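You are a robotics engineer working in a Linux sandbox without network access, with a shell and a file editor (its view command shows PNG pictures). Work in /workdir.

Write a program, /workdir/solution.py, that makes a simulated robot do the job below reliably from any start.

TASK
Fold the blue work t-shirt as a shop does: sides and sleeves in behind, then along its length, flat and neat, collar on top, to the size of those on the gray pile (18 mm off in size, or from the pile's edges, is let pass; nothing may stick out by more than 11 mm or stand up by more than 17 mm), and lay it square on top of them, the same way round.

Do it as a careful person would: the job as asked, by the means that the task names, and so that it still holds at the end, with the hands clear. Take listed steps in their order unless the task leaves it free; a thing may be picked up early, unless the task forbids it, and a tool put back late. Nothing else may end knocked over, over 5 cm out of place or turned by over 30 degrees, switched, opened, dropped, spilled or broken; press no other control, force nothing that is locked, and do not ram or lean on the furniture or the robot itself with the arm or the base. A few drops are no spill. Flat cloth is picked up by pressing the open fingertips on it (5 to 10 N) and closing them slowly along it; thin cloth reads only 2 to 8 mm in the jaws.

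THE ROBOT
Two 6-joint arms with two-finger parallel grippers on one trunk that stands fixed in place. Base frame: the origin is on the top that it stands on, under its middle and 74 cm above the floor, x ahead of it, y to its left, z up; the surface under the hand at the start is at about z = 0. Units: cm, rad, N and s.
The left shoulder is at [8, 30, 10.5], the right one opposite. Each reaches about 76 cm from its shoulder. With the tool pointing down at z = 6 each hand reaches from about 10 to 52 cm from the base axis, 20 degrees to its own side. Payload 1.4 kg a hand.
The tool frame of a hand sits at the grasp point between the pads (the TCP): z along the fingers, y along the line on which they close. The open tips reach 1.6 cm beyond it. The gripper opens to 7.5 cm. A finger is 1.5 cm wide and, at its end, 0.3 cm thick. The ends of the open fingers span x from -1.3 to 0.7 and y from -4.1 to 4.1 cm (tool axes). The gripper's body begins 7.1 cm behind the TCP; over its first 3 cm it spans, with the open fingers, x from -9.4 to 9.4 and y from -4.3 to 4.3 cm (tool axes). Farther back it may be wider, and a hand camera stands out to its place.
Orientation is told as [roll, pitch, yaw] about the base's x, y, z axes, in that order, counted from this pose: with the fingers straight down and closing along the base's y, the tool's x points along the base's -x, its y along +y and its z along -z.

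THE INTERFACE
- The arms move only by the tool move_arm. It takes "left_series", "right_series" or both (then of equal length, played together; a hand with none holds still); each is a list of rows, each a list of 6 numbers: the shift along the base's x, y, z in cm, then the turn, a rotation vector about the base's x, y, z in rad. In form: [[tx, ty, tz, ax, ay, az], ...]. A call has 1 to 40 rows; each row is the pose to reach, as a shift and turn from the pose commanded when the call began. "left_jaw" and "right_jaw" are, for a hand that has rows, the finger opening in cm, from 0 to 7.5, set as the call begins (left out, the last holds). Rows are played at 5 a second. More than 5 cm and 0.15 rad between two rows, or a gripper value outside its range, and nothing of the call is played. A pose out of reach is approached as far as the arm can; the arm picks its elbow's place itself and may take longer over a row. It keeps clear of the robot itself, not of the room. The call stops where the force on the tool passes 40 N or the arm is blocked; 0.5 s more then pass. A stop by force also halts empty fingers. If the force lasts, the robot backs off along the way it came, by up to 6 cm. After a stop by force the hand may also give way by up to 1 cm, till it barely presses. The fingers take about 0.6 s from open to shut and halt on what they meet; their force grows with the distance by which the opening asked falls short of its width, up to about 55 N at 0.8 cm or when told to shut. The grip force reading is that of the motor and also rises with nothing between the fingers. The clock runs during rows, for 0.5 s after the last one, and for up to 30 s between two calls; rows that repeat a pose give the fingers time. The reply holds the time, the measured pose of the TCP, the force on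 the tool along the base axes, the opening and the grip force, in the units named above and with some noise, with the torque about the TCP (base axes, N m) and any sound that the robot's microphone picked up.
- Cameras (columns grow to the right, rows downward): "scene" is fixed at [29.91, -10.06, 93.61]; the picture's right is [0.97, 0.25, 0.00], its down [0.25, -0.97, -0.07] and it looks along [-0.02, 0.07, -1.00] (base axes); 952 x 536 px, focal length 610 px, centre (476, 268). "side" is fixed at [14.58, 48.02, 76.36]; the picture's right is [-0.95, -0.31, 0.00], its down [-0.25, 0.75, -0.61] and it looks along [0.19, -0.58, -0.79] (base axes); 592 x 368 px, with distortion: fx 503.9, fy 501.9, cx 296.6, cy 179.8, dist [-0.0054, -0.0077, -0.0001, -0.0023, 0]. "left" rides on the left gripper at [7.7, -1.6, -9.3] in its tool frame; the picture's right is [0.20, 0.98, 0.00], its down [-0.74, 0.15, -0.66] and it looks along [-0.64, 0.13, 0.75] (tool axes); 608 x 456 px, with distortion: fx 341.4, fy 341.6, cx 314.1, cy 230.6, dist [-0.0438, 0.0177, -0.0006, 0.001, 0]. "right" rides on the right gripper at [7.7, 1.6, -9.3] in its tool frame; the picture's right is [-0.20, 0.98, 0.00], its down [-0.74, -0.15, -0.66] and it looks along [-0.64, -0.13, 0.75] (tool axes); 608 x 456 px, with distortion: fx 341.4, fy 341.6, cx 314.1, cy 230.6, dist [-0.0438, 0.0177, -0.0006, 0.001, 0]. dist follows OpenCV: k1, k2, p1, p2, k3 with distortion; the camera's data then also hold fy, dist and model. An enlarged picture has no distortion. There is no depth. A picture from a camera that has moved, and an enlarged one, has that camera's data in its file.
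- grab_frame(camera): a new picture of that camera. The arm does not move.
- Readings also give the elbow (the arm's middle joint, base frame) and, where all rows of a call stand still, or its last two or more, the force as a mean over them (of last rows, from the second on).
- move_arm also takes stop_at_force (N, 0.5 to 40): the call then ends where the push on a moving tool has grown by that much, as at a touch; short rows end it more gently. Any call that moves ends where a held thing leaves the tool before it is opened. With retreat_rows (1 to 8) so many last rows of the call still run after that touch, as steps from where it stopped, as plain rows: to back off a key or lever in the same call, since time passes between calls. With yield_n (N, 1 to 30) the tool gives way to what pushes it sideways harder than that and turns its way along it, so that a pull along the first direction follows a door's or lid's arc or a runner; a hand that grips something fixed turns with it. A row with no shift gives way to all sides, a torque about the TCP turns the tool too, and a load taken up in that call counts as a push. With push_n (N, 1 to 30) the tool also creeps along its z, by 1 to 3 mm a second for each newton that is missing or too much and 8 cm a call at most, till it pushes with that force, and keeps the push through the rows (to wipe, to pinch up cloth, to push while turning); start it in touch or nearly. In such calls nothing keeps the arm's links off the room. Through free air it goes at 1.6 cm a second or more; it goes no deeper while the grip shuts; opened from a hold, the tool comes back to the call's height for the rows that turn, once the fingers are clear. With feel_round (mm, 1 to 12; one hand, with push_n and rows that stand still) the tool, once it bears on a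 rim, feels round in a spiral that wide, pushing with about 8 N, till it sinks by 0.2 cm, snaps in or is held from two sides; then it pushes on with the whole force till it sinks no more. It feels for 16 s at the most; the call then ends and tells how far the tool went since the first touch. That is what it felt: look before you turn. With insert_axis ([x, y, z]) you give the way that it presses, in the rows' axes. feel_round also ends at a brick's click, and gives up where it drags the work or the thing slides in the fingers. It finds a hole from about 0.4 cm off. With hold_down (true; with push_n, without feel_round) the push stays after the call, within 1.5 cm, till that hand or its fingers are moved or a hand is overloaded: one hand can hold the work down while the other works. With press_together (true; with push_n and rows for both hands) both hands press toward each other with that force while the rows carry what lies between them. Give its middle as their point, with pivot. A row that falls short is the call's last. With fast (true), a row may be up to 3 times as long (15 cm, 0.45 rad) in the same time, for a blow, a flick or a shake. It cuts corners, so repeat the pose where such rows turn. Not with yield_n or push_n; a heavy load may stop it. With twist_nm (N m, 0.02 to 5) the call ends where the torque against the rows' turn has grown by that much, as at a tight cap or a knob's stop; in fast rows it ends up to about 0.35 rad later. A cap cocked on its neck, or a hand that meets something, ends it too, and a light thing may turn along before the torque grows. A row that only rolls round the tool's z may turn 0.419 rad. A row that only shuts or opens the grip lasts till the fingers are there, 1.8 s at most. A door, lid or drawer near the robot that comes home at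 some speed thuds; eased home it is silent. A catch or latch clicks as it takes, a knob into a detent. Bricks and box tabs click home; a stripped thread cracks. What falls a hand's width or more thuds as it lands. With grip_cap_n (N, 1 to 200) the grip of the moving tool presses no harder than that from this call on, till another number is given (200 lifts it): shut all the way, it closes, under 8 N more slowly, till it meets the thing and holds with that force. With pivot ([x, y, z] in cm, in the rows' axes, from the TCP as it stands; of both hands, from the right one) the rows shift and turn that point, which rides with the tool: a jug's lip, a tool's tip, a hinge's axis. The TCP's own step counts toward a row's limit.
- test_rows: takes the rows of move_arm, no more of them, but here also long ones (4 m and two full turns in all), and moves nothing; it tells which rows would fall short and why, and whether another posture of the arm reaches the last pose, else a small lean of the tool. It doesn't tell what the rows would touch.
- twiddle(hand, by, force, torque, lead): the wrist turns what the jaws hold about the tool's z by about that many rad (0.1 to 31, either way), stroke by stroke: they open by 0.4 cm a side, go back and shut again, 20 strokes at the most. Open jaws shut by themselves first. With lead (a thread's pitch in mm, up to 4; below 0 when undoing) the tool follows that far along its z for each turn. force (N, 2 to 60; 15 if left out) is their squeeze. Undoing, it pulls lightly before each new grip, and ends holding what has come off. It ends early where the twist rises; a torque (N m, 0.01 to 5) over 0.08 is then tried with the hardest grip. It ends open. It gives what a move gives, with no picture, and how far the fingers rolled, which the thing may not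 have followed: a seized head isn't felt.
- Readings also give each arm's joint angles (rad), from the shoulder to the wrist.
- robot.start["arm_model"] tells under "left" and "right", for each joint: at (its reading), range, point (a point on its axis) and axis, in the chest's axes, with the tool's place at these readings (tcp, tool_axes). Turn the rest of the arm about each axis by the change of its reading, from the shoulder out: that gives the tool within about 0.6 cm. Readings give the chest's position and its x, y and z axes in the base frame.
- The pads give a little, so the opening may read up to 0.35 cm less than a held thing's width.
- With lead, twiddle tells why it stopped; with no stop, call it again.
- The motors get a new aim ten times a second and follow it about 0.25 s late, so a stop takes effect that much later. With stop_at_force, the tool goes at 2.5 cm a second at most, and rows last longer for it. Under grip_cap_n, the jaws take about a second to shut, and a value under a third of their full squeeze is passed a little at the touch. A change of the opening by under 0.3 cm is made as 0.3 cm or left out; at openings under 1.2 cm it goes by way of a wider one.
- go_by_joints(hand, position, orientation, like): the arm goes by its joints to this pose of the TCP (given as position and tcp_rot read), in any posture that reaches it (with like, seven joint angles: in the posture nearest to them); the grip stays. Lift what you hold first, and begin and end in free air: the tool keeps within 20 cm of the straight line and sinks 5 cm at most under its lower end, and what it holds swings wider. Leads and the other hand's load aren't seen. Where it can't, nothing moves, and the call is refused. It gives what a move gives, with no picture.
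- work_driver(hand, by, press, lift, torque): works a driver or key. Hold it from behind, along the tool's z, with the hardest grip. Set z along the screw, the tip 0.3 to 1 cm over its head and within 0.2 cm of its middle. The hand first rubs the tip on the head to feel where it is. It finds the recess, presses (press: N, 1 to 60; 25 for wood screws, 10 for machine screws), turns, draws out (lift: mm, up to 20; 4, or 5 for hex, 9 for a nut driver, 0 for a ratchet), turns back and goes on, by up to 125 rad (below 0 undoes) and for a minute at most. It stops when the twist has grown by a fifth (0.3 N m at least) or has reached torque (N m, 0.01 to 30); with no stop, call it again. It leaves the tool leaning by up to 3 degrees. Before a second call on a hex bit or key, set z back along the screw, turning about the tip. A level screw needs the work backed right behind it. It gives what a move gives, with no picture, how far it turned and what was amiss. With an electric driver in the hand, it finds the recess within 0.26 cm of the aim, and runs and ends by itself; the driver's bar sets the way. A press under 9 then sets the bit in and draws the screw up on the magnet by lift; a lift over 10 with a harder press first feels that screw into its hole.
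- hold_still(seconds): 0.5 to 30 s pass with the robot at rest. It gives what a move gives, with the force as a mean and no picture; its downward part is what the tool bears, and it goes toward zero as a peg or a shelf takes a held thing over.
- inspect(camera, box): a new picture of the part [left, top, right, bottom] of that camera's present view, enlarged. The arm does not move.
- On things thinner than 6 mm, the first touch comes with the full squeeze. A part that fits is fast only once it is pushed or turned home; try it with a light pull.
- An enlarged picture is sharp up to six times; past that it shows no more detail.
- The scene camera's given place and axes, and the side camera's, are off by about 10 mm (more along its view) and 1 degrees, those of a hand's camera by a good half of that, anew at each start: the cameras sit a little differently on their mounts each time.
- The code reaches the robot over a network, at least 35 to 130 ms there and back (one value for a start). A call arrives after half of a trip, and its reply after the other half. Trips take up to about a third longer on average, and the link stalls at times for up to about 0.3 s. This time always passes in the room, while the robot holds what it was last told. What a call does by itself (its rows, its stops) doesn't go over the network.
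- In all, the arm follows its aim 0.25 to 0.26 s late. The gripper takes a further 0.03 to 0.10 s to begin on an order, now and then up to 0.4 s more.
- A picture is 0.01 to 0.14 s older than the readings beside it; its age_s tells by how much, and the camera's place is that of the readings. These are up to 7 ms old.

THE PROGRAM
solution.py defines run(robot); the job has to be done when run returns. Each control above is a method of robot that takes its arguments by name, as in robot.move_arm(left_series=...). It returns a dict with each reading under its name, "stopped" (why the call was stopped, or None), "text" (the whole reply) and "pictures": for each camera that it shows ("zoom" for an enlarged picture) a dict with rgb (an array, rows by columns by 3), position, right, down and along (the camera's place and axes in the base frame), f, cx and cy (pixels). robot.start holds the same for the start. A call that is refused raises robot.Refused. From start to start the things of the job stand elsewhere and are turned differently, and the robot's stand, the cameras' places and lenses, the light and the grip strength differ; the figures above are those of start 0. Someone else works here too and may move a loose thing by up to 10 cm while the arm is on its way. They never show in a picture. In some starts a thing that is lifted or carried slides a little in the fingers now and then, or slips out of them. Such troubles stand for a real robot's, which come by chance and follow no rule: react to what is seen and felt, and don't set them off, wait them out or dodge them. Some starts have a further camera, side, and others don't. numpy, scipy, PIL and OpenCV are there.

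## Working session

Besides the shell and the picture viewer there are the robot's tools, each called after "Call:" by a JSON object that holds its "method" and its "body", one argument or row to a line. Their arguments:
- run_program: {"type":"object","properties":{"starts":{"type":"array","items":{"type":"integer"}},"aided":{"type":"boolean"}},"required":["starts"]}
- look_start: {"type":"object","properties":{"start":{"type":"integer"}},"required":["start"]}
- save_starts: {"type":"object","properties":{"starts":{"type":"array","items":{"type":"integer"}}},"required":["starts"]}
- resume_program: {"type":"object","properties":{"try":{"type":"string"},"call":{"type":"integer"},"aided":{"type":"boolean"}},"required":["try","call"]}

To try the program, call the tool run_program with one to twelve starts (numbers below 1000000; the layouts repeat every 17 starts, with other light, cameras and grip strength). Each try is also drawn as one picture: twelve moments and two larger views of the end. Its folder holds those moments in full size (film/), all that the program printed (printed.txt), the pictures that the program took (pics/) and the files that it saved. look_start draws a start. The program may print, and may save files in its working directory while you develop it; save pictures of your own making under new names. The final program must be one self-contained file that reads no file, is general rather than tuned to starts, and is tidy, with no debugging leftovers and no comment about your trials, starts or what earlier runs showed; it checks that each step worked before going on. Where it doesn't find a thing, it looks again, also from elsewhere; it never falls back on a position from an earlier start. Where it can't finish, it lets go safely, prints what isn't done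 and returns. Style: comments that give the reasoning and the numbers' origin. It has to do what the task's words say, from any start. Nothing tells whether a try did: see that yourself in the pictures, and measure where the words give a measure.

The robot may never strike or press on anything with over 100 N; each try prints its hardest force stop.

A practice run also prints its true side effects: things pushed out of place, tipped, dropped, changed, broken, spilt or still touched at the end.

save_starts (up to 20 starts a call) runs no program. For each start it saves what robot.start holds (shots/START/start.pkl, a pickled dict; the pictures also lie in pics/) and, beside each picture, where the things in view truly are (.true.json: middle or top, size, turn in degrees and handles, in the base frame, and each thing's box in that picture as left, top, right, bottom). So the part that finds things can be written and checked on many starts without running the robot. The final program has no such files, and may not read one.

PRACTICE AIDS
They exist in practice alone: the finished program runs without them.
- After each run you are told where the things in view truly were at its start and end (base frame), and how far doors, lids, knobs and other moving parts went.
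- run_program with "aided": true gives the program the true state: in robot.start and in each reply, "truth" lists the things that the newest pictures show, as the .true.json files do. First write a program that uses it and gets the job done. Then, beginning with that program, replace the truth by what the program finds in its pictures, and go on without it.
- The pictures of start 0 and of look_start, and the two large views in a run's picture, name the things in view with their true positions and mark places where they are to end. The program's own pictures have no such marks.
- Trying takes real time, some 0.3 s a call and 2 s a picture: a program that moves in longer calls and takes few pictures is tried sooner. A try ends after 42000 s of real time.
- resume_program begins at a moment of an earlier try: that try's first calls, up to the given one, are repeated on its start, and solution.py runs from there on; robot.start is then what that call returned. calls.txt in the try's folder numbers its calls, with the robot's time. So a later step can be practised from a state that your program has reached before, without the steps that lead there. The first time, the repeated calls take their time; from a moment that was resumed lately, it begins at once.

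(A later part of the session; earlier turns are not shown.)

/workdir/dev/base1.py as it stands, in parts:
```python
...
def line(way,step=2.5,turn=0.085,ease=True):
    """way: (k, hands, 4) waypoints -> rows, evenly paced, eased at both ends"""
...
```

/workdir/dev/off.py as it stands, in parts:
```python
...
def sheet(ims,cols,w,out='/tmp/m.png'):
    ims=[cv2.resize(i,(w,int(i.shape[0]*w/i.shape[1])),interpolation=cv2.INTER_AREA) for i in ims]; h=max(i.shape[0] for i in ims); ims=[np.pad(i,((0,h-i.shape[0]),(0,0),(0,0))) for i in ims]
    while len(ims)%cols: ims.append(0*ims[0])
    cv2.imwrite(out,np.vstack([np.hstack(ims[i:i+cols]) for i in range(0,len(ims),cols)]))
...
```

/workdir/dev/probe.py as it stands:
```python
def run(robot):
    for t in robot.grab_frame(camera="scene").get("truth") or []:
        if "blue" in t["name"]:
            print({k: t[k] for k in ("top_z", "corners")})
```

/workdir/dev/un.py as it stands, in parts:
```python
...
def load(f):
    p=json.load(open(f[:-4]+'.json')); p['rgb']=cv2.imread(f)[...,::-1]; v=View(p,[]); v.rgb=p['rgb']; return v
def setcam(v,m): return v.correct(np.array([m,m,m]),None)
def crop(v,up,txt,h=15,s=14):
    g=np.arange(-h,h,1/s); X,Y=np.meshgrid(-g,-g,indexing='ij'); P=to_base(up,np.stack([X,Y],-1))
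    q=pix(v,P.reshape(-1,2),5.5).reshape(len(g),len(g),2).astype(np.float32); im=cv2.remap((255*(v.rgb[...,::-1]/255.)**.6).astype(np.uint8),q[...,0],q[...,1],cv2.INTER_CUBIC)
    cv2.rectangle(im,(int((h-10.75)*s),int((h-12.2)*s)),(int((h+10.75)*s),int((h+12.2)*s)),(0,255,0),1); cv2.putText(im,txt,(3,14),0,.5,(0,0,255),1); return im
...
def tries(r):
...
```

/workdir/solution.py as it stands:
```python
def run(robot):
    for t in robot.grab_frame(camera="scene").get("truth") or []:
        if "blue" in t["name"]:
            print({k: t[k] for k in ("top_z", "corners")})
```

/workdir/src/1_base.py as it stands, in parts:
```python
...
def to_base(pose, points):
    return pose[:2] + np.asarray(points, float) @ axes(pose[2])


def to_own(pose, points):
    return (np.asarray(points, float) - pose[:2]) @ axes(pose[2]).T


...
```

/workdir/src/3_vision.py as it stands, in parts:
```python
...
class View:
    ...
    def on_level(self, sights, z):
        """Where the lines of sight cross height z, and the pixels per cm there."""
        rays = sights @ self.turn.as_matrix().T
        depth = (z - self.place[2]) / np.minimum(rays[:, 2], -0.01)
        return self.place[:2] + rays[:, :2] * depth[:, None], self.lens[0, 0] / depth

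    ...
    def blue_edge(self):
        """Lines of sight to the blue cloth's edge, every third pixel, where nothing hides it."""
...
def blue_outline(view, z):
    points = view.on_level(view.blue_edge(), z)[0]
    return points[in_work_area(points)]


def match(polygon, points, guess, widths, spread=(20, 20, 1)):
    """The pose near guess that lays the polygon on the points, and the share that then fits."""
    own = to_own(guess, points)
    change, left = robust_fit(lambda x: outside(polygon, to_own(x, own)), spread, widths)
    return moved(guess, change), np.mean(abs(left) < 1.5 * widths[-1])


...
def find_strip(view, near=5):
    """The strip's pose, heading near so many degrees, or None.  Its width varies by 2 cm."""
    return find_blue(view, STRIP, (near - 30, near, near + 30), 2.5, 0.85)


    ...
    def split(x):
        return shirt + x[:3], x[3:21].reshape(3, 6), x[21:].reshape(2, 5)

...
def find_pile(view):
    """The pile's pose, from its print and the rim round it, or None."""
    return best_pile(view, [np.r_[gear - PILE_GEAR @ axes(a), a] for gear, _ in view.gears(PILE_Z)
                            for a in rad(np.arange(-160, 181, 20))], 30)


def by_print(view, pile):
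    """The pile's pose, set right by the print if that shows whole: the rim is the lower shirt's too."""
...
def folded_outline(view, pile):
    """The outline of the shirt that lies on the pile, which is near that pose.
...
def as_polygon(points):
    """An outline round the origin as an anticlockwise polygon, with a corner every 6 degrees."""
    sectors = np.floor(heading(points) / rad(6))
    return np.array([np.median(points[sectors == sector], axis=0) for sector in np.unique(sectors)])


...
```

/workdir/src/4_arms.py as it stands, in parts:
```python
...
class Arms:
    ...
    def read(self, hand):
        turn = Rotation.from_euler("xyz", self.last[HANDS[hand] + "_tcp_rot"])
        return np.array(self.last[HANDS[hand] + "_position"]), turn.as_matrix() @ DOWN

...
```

Call:
{"method": "resume_program", "body": {
  "try": "048_start2010",
  "call": 150,
  "aided": true
}}

```text
start 2010: the program ran to its end; ended at 305 s after 1 calls; force stops 0; side effects: none; picture: runs/051_start2010/film.png
truly, at the start (base frame, cm): blue work t-shirt middle [36.7, -12.1, 0.2], its own corners (two of the hem, then the upper outer ends) [[48.0, 17.6, 0.2], [12.6, 8.6, 0.3], [13.3, -31.1, 0.3], [66.4, -17.6, 0.3]], the middle of its top edge [42.3, -33.8, 0.2], 100% lying open; folded gray t-shirt middle [45.8, 37.7, 3.1], turned 83.0 degrees; folded gray t-shirt middle [44.9, 38.1, 1.0], turned 80.0 degrees; white wash tub middle [7.0, -56.0, 3.5], turned 90.0 degrees
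truly, at the end (base frame, cm): blue work t-shirt middle [46.9, 36.6, 5.3], its own corners (two of the hem, then the upper outer ends) [[33.1, 35.3, 4.8], [36.8, 43.3, 5.2], [40.0, 33.3, 5.5], [43.2, 41.3, 5.3]], the middle of its top edge [34.9, 37.2, 5.0], 27% lying open; white wash tub middle [7.0, -56.0, 3.5], turned 90.0 degrees; folded gray t-shirt middle [45.8, 35.8, 3.1], turned 84.0 degrees; folded gray t-shirt middle [45.1, 36.7, 1.0], turned 83.0 degrees
{'top_z': 7.1, 'corners': [[59.2, 43.1, 5.4], [37.2, 47.3, 5.1], [33.0, 29.8, 4.8], [55.8, 26.1, 5.1]]}
```

Call:
{"method": "resume_program", "body": {
  "try": "048_start2008",
  "call": 164,
  "aided": true
}}

```text
start 2008: the program ran to its end; ended at 362 s after 1 calls; force stops 0; side effects: none; picture: runs/052_start2008/film.png
truly, at the start (base frame, cm): blue work t-shirt middle [38.2, -10.4, 0.2], its own corners (two of the hem, then the upper outer ends) [[52.4, 18.0, 0.2], [16.4, 12.6, 0.3], [13.0, -27.0, 0.3], [67.2, -18.9, 0.3]], the middle of its top edge [41.5, -32.5, 0.2], 100% lying open; folded gray t-shirt middle [48.3, 37.5, 3.1], turned 97.0 degrees; folded gray t-shirt middle [47.1, 36.5, 1.0], turned 94.0 degrees; white wash tub middle [7.0, -56.0, 3.5], turned 90.0 degrees
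truly, at the end (base frame, cm): blue work t-shirt middle [49.8, 38.0, 5.3], its own corners (two of the hem, then the upper outer ends) [[38.2, 33.9, 4.8], [36.6, 41.2, 4.7], [42.9, 34.3, 5.4], [44.1, 41.9, 5.1]], the middle of its top edge [38.5, 36.9, 4.9], 26% lying open; white wash tub middle [7.0, -56.0, 3.5], turned 90.0 degrees; folded gray t-shirt middle [48.9, 37.0, 3.1], turned 96.0 degrees; folded gray t-shirt middle [47.6, 36.3, 1.0], turned 95.0 degrees
{'top_z': 7.0, 'corners': [[61.7, 30.2, 4.8], [60.3, 46.7, 4.9], [37.4, 46.4, 4.9], [41.8, 26.2, 4.8]]}
```

```bash
cd /workdir; cp old/clean048.py solution.py; md5sum solution.py
```

```text
0b455c0a41937bab56e0e979bfae84ea  solution.py
```

```bash
cd /workdir; cp dev/probe.py solution.py
```

```text
(no output)
```

Call:
{"method": "resume_program", "body": {
  "try": "048_start2007",
  "call": 167,
  "aided": true
}}

```text
start 2007: the program ran to its end; ended at 351 s after 1 calls; force stops 0; side effects: none; picture: runs/053_start2007/film.png
truly, at the start (base frame, cm): blue work t-shirt middle [33.9, -8.8, 0.2], its own corners (two of the hem, then the upper outer ends) [[42.9, 21.7, 0.2], [8.3, 10.0, 0.3], [11.9, -29.5, 0.3], [63.9, -12.0, 0.3]], the middle of its top edge [41.0, -30.0, 0.2], 100% lying open; folded gray t-shirt middle [43.7, 41.5, 3.1], turned 109.0 degrees; folded gray t-shirt middle [42.8, 40.2, 1.0], turned 106.0 degrees; white wash tub middle [7.0, -56.0, 3.5], turned 90.0 degrees
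truly, at the end (base frame, cm): blue work t-shirt middle [44.6, 42.1, 5.2], its own corners (two of the hem, then the upper outer ends) [[35.5, 31.9, 4.5], [30.2, 45.2, 4.6], [41.3, 37.5, 5.2], [39.1, 42.0, 4.6]], the middle of its top edge [33.0, 38.9, 4.6], 28% lying open; white wash tub middle [7.0, -56.0, 3.5], turned 90.0 degrees; folded gray t-shirt middle [43.7, 41.5, 3.1], turned 107.0 degrees; folded gray t-shirt middle [42.7, 40.5, 1.0], turned 106.0 degrees
{'top_z': 7.5, 'corners': [[57.9, 37.1, 6.0], [51.2, 55.5, 5.3], [30.2, 48.1, 3.5], [37.9, 28.8, 5.0]]}
```

Call:
{"method": "resume_program", "body": {
  "try": "048_start2006",
  "call": 172,
  "aided": true
}}

```text
start 2006: the program ran to its end; ended at 376 s after 1 calls; force stops 0; side effects: none; picture: runs/054_start2006/film.png
truly, at the start (base frame, cm): blue work t-shirt middle [35.4, -9.2, 0.2], its own corners (two of the hem, then the upper outer ends) [[45.9, 20.8, 0.2], [10.8, 10.8, 0.3], [12.5, -28.9, 0.3], [65.3, -13.8, 0.3]], the middle of its top edge [41.6, -30.7, 0.2], 100% lying open; folded gray t-shirt middle [43.9, 37.5, 3.1], turned 80.0 degrees; folded gray t-shirt middle [43.0, 37.9, 1.0], turned 78.0 degrees; white wash tub middle [7.0, -56.0, 3.5], turned 90.0 degrees
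truly, at the end (base frame, cm): blue work t-shirt middle [45.0, 37.3, 5.2], its own corners (two of the hem, then the upper outer ends) [[31.7, 32.6, 4.7], [33.2, 46.1, 4.0], [37.0, 35.2, 4.7], [40.4, 41.9, 5.0]], the middle of its top edge [33.8, 36.2, 4.9], 27% lying open; white wash tub middle [7.0, -56.0, 3.5], turned 90.0 degrees; folded gray t-shirt middle [44.8, 36.6, 3.1], turned 85.0 degrees; folded gray t-shirt middle [44.2, 37.6, 1.0], turned 84.0 degrees
{'top_z': 7.4, 'corners': [[56.5, 44.6, 5.8], [34.7, 47.7, 4.4], [33.2, 27.3, 5.2], [56.0, 28.4, 5.7]]}
```

Call:
{"method": "resume_program", "body": {
  "try": "048_start2004",
  "call": 169,
  "aided": true
}}

```text
start 2004: the program ran to its end; ended at 367 s after 1 calls; force stops 0; side effects: none; picture: runs/055_start2004/film.png
truly, at the start (base frame, cm): blue work t-shirt middle [37.8, -10.6, 0.2], its own corners (two of the hem, then the upper outer ends) [[52.6, 17.5, 0.2], [16.4, 12.8, 0.3], [12.2, -26.7, 0.3], [66.7, -19.6, 0.3]], the middle of its top edge [40.7, -32.8, 0.2], 100% lying open; folded gray t-shirt middle [47.3, 43.0, 3.1], turned 85.0 degrees; folded gray t-shirt middle [46.4, 43.1, 1.0], turned 82.0 degrees; white wash tub middle [7.0, -56.0, 3.5], turned 90.0 degrees
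truly, at the end (base frame, cm): blue work t-shirt middle [47.5, 41.8, 5.2], its own corners (two of the hem, then the upper outer ends) [[34.9, 39.0, 4.7], [35.1, 49.9, 3.9], [41.0, 38.7, 5.5], [42.8, 47.1, 5.1]], the middle of its top edge [36.5, 43.0, 4.9], 27% lying open; white wash tub middle [7.0, -56.0, 3.5], turned 90.0 degrees; folded gray t-shirt middle [47.2, 41.9, 3.1], turned 84.0 degrees; folded gray t-shirt middle [46.2, 42.5, 1.0], turned 82.0 degrees
{'top_z': 7.5, 'corners': [[59.0, 48.8, 5.9], [36.8, 52.8, 4.8], [35.4, 32.4, 4.8], [57.8, 31.7, 5.8]]}
```

```bash
cd /workdir; cp old/clean048.py solution.py; md5sum solution.py
```

```text
0b455c0a41937bab56e0e979bfae84ea  solution.py
```

```bash
cd /workdir; cp dev/probe.py solution.py
```

```text
(no output)
```

Call:
{"method": "resume_program", "body": {
  "try": "048_start2005",
  "call": 176,
  "aided": true
}}

```text
start 2005: the program ran to its end; ended at 374 s after 1 calls; force stops 0; side effects: none; picture: runs/056_start2005/film.png
truly, at the start (base frame, cm): blue work t-shirt middle [37.5, -7.6, 0.2], its own corners (two of the hem, then the upper outer ends) [[52.5, 20.3, 0.2], [16.3, 16.0, 0.3], [11.8, -23.4, 0.3], [66.3, -16.9, 0.3]], the middle of its top edge [40.2, -29.8, 0.2], 100% lying open; folded gray t-shirt middle [42.9, 43.2, 3.1], turned 116.0 degrees; folded gray t-shirt middle [42.2, 42.4, 1.0], turned 113.0 degrees; white wash tub middle [7.0, -56.0, 3.5], turned 90.0 degrees
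truly, at the end (base frame, cm): blue work t-shirt middle [44.9, 43.1, 5.2], its own corners (two of the hem, then the upper outer ends) [[37.1, 31.3, 5.4], [32.3, 40.9, 5.3], [38.3, 37.7, 4.7], [39.1, 45.4, 5.1]], the middle of its top edge [35.2, 36.3, 4.7], 28% lying open; white wash tub middle [7.0, -56.0, 3.5], turned 90.0 degrees; folded gray t-shirt middle [44.0, 42.1, 3.1], turned 119.0 degrees; folded gray t-shirt middle [43.0, 41.8, 1.0], turned 119.0 degrees
{'top_z': 7.0, 'corners': [[59.7, 41.2, 5.8], [50.0, 56.4, 4.7], [30.2, 47.0, 5.8], [41.3, 27.6, 4.9]]}
```

Call:
{"method": "resume_program", "body": {
  "try": "048_start2003",
  "call": 151,
  "aided": true
}}

```text
start 2003: the program ran to its end; ended at 303 s after 1 calls; force stops 0; side effects: none; picture: runs/057_start2003/film.png
truly, at the start (base frame, cm): blue work t-shirt middle [34.1, -9.9, 0.2], its own corners (two of the hem, then the upper outer ends) [[43.1, 20.6, 0.2], [8.5, 8.9, 0.3], [12.1, -30.6, 0.3], [64.1, -13.1, 0.3]], the middle of its top edge [41.2, -31.1, 0.2], 100% lying open; folded gray t-shirt middle [46.9, 41.0, 3.1], turned 76.0 degrees; folded gray t-shirt middle [46.0, 41.2, 1.0], turned 74.0 degrees; white wash tub middle [7.0, -56.0, 3.5], turned 90.0 degrees
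truly, at the end (base frame, cm): blue work t-shirt middle [48.4, 40.4, 5.2], its own corners (two of the hem, then the upper outer ends) [[34.5, 40.1, 5.0], [38.0, 48.9, 4.7], [41.7, 37.0, 5.5], [44.9, 45.9, 5.6]], the middle of its top edge [37.1, 42.0, 4.9], 27% lying open; white wash tub middle [7.0, -56.0, 3.5], turned 90.0 degrees; folded gray t-shirt middle [47.1, 40.3, 3.1], turned 76.0 degrees; folded gray t-shirt middle [46.3, 41.1, 1.0], turned 73.0 degrees
{'top_z': 6.9, 'corners': [[61.3, 45.6, 4.2], [40.3, 52.7, 4.9], [33.7, 34.7, 4.7], [57.1, 29.0, 4.9]]}
```

Call:
{"method": "resume_program", "body": {
  "try": "048_start2002",
  "call": 172,
  "aided": true
}}

```text
start 2002: the program ran to its end; ended at 391 s after 1 calls; force stops 0; side effects: none; picture: runs/058_start2002/film.png
truly, at the start (base frame, cm): blue work t-shirt middle [38.6, -6.2, 0.2], its own corners (two of the hem, then the upper outer ends) [[53.8, 21.6, 0.2], [17.6, 17.6, 0.3], [12.7, -21.9, 0.3], [67.3, -15.7, 0.3]], the middle of its top edge [41.1, -28.5, 0.2], 100% lying open; folded gray t-shirt middle [45.8, 36.9, 3.1], turned 83.0 degrees; folded gray t-shirt middle [44.9, 37.2, 1.0], turned 80.0 degrees; white wash tub middle [7.0, -56.0, 3.5], turned 90.0 degrees
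truly, at the end (base frame, cm): blue work t-shirt middle [46.2, 36.9, 5.2], its own corners (two of the hem, then the upper outer ends) [[32.2, 33.6, 4.4], [35.8, 45.8, 4.4], [38.6, 37.5, 4.7], [43.1, 39.9, 4.6]], the middle of its top edge [34.8, 37.7, 4.9], 28% lying open; white wash tub middle [7.0, -56.0, 3.5], turned 90.0 degrees; folded gray t-shirt middle [46.1, 36.5, 3.1], turned 82.0 degrees; folded gray t-shirt middle [45.3, 37.4, 1.0], turned 81.0 degrees
{'top_z': 7.5, 'corners': [[58.5, 44.2, 4.8], [38.1, 49.1, 5.4], [32.7, 28.4, 5.4], [55.8, 25.8, 5.7]]}
```

```bash
cd /workdir; cp old/clean048.py solution.py; md5sum solution.py
```

```text
0b455c0a41937bab56e0e979bfae84ea  solution.py
```

```bash
cd /workdir; cat > /tmp/so.py <<'E'
src=open('/workdir/dev/un.py').read().split("if __name__")[0]; exec(src)
def poke(P):
    # how far the outline pokes out beyond the straight line through each of its own sides
    out=[]
    for ax,s,half in ((0,-1,9),(1,-1,9.5),(0,1,7),(1,1,9.5)):
        u,v=P[:,1-ax],P[:,ax]*s; k=(v>7)&(abs(u)<half)&(v>(9 if ax==0 else 7)); line=np.polyfit(u[k],v[k],1)
        for _ in range(6):
            r=v[k]-np.polyval(line,u[k]); line=np.polyfit(u[k],v[k],1,w=1/(1+(r/1.0)**2))
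        out.append((v-np.polyval(line,u)).max())
    return np.array(out)
G=np.vstack([np.linspace(a,b,int(np.linalg.norm(b-a)/.3)+2) for a,b in zip(FOLDED,np.roll(FOLDED,-1,0))]); print('gray',poke(G))
ims=[]
for n,m,home,end,seen,b,F in tries('048'):
    V=[setcam(load(f),m) for f in F[-7:]]; v=[v for v in V if np.median(blue_outline(v,5.5)[:,1])<17.5][-1]
    w=[setcam(load(f),m) for f in F[17:27]]; w=[x for x in w if find_strip(x) is not None and len(blue_outline(x,.6))>200]
    pile=[by_print(x,p) for x,p in ((x,find_pile(x)) for x in w) if p is not None and p[1]<17][-1]
    P=to_own(pile,folded_outline(v,pile)); guess=end if np.isfinite(end).all() else np.r_[b[:2],home[2]]
    pose,_=match(as_polygon(P),folded_outline(V[-1],guess),guess,(4,4,2,1,.7,.7),(5,5,.3)); fr=end if np.isfinite(end).all() else pose
    Q=to_own(fr,to_base(pose,P)); H=to_own(fr,[b[2:4],b[5:7]]); A=np.vstack([Q,H])
    print(n,'beyond own sides (back right front left)',poke(Q),'with true hem corners',poke(A)[0].round(1),'| beyond pile',np.r_[-A.min(0),A.max(0)]-np.tile(HALF_SIZE,2))
    ims.append(crop(V[-1],fr,f'{n} end'))
sheet(ims,4,420)
E
timeout 500 python3 /tmp/so.py
```

```text
gray [ 1.0  0.1  0.1  0.2]
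2000 beyond own sides (back right front left) [ 1.1  0.3  1.6  0.3] with true hem corners 1.2 | beyond pile [ 0.3 -0.1  0.1  0.2]
2001 beyond own sides (back right front left) [ 0.6  0.6  1.3  0.2] with true hem corners 0.6 | beyond pile [ 0.1  0.4  0.4 -0.2]
2002 beyond own sides (back right front left) [ 0.9  0.4  1.1  0.5] with true hem corners 0.9 | beyond pile [ 1.2  0.1 -0.4  0.6]
2003 beyond own sides (back right front left) [ 1.2  0.3  1.0  0.5] with true hem corners 1.2 | beyond pile [ 0.0 -0.3  0.4  0.8]
2004 beyond own sides (back right front left) [ 0.3  0.5  1.3  0.2] with true hem corners 0.3 | beyond pile [ 0.7 -0.1  0.2  0.4]
2005 beyond own sides (back right front left) [ 1.3  0.2  1.2  0.2] with true hem corners 1.3 | beyond pile [ 0.0  0.4  1.1  0.1]
2006 beyond own sides (back right front left) [ 1.0  0.5  1.3  0.3] with true hem corners 1.0 | beyond pile [ 0.5 -0.4 -0.2  0.5]
2007 beyond own sides (back right front left) [ 1.2  0.3  1.4  0.2] with true hem corners 1.3 | beyond pile [ 0.5  0.4  0.4  0.4]
2008 beyond own sides (back right front left) [ 1.1  0.4  1.2  0.3] with true hem corners 1.0 | beyond pile [-0.2 -0.5  0.5  1.2]
2009 beyond own sides (back right front left) [ 0.3  0.2  0.4  0.6] with true hem corners 0.4 | beyond pile [-0.5 -0.1  0.7  0.4]
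2010 beyond own sides (back right front left) [ 0.9  0.3  2.1  0.5] with true hem corners 0.9 | beyond pile [ 0.4 -0.5  0.7  0.5]
2011 beyond own sides (back right front left) [ 0.8  0.3  1.3  0.2] with true hem corners 0.8 | beyond pile [-0.3 -0.3  0.6  0.5]
```

View /tmp/m.png

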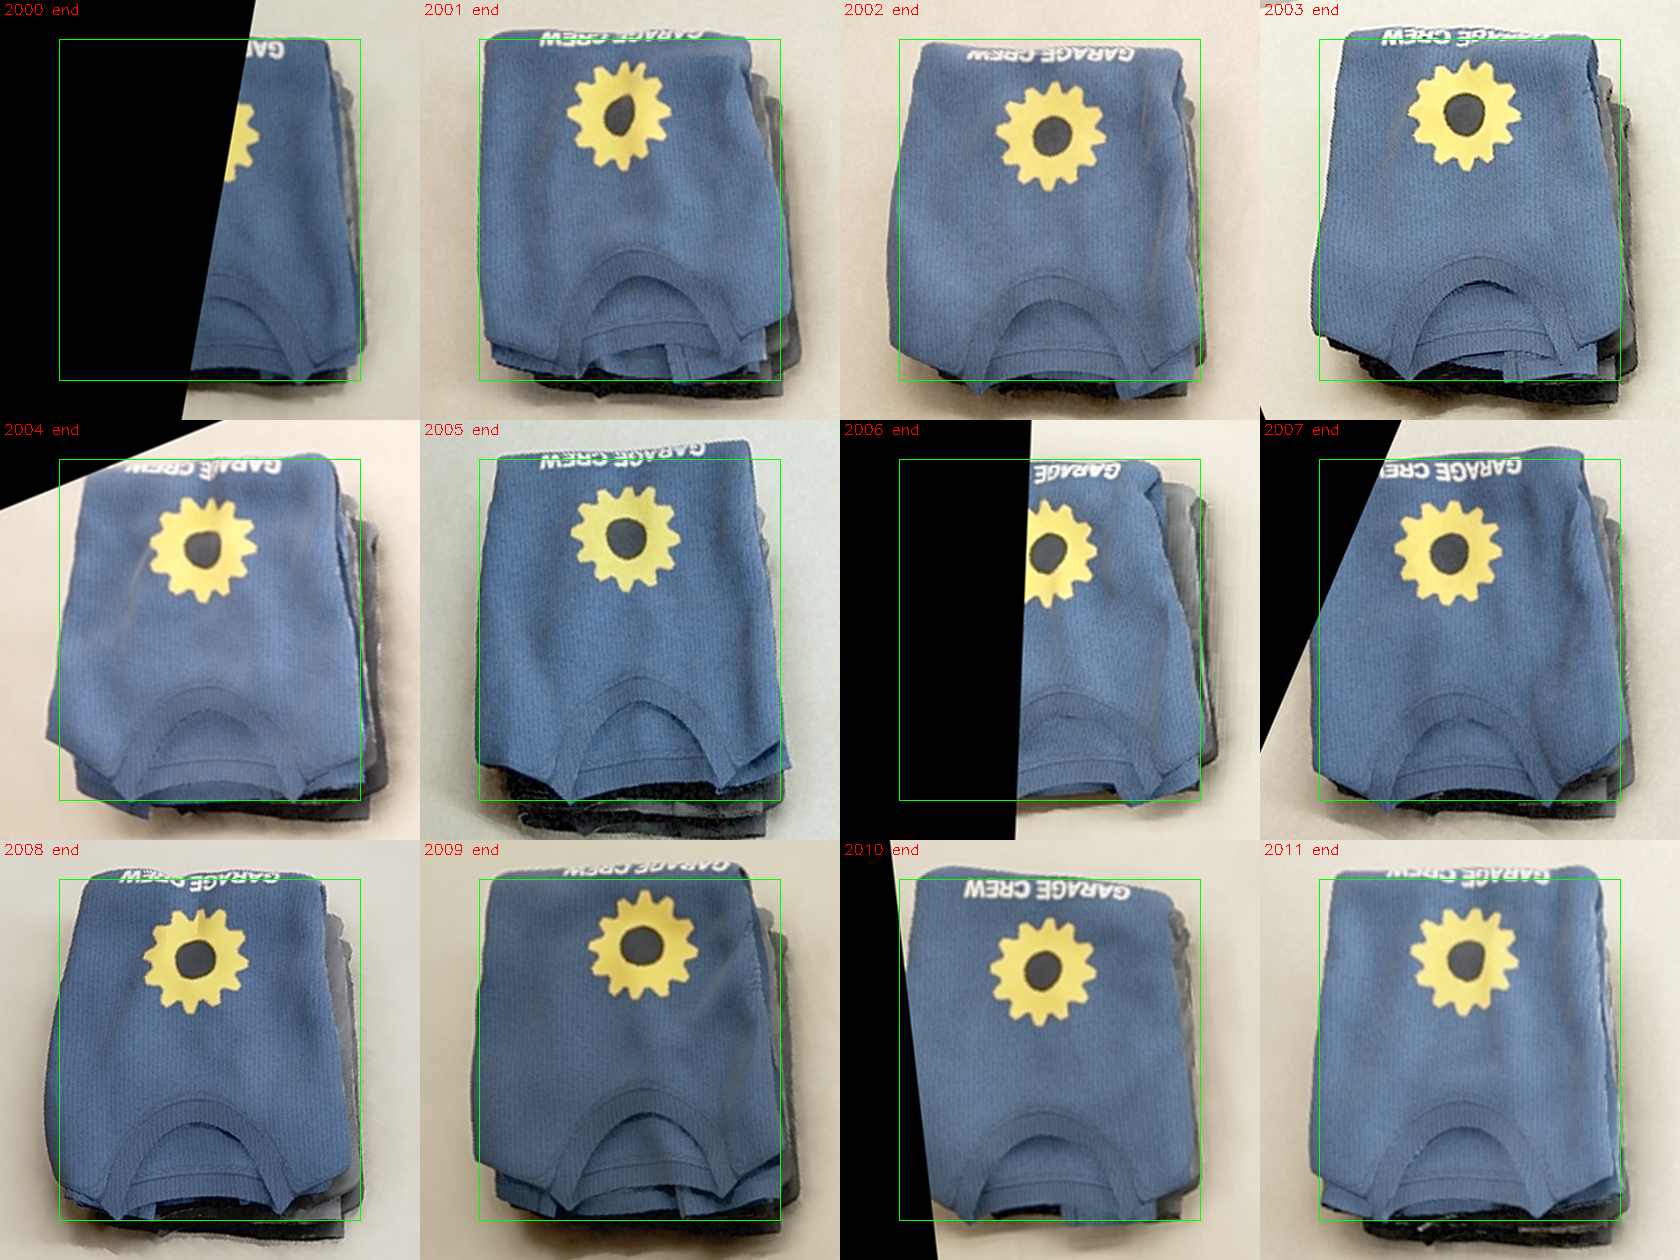

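```bash
cd /workdir; cat > /tmp/so2.py <<'E'
src=open('/workdir/dev/un.py').read().split("if __name__")[0]; exec(src)
ims=[]
for n,m,home,end,seen,b,F in tries('048'):
    V=[setcam(load(f),m) for f in F[-7:]]; v=[v for v in V if np.median(blue_outline(v,5.5)[:,1])<17.5][-1]
    w=[setcam(load(f),m) for f in F[17:27]]; w=[x for x in w if find_strip(x) is not None and len(blue_outline(x,.6))>200]
    pile=[by_print(x,p) for x,p in ((x,find_pile(x)) for x in w) if p is not None and p[1]<17][-1]
    P=to_own(pile,v.on_level(v.blue_edge(),5.5)[0]); P=P[(abs(P)<15).all(1)]
    mid=np.ptp(P[abs(P[:,0]-9)<1,1])/2+P[abs(P[:,0]-9)<1,1].min(); K=P[P[:,0]>9]
    # the line through the two stretches beside the lettering
    ends=[K[(abs(K[:,1]-mid-s*7.2)<.6)] for s in (1,-1)]; ends=np.array([e[e[:,0].argmax()] for e in ends]); line=np.polyfit(ends[:,1],ends[:,0],1)
    print(n,'front pokes %.1f'%(K[:,0]-np.polyval(line,K[:,1])).max(),'askew %.0f deg'%np.degrees(np.arctan(line[0])))
    im=crop(v,pile,str(n),15,20)
    for x,y in P: cv2.circle(im,(int((15-y)*20),int((15-x)*20)),2,(0,0,255),-1)
    ims.append(im[:170])
sheet(ims,3,600)
E
timeout 500 python3 /tmp/so2.py; cmp solution.py runs/048_start2011/solution.py && echo same as tried; cat src/*.py | cmp - solution.py && echo same as src
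```

```text
2000 front pokes 0.1 askew -0 deg
2001 front pokes 0.0 askew 2 deg
2002 front pokes 0.4 askew 2 deg
2003 front pokes 0.1 askew 1 deg
2004 front pokes 0.0 askew -4 deg
2005 front pokes 0.0 askew -3 deg
2006 front pokes 0.1 askew -3 deg
2007 front pokes 0.2 askew -3 deg
2008 front pokes 0.1 askew -2 deg
2009 front pokes 0.4 askew -3 deg
2010 front pokes 0.2 askew 7 deg
2011 front pokes 0.1 askew -2 deg
same as tried
same as src
```

View /tmp/m.png

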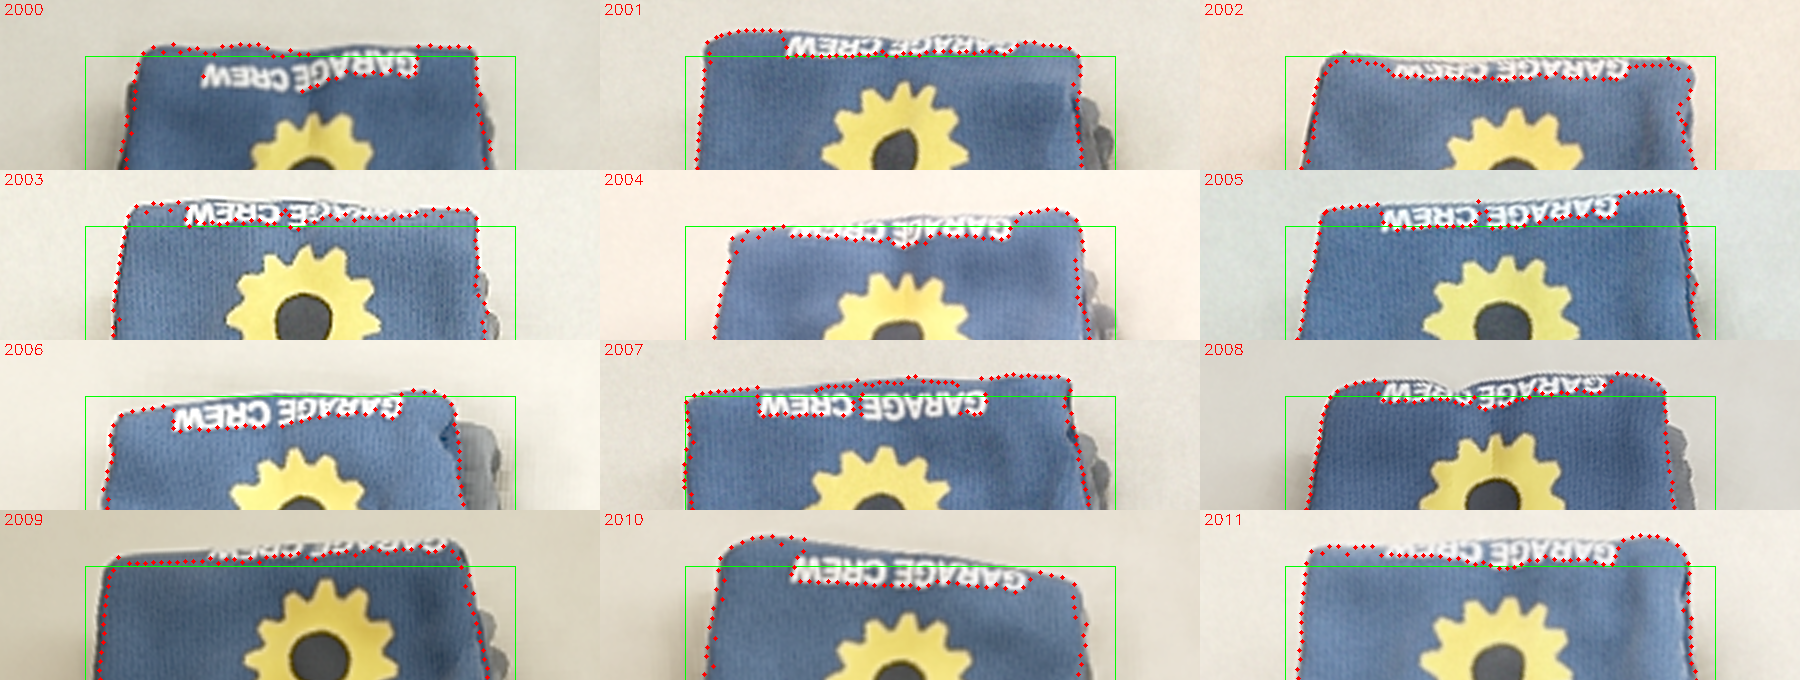

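```bash
cd /workdir; cat > /tmp/sl.py <<'E'
src=open('/workdir/dev/un.py').read().split("if __name__")[0]; exec(src)
# one letter for each scene picture, with the seconds since the one before: a redone fold or lift adds pictures
for n,m,home,end,seen,b,F in tries('048'):
    s=''
    for f in F[1:]:
        v=setcam(load(f),m); P=blue_outline(v,.6)
        if len(P)<60: s+='.'; continue
        (_,_),(w,h),_=cv2.minAreaRect(P.astype(np.float32)); w,h=sorted((w,h)); p=find_strip(v) if 15<w<25 and h>42 else None
        s+='O' if w>44 else 'h' if w>31 else 'S' if p is not None and abs(p[2])<.25 else 's' if h>36 else 'f'
    print(n,s)
E
timeout 560 python3 /tmp/sl.py; md5sum solution.py old/clean048.py
```

```text
2000 OOOOOhhhsssssSSSSSsffffffff
2001 OOOOOhhhsssssSSSSSsfffffffff
2002 OOOOOhhhsssssSSSSSs.fffffffff
2003 OOOOOhhhsssssSSSSSs.fffffff
2004 OOOOOhhhsssssSSSSSs.fffffffff
2005 OOOOOhhhsssssSSSSSSs.ffffffff
2006 OOOOhhhhsssssSSSSSsffffffffff
2007 OOOOOhhhsssssSSSSSs.ffffffff
2008 OOOOOhhhsssssSSSSSSs.fffffff
2009 OhOOOhhhsssssSSSSs.fffffff
2010 OOOOOhhhsssssSSSSSs.fffffff
2011 OOOOOhhhsssssSSSSSs.ffffffff
0b455c0a41937bab56e0e979bfae84ea  solution.py
0b455c0a41937bab56e0e979bfae84ea  old/clean048.py
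```

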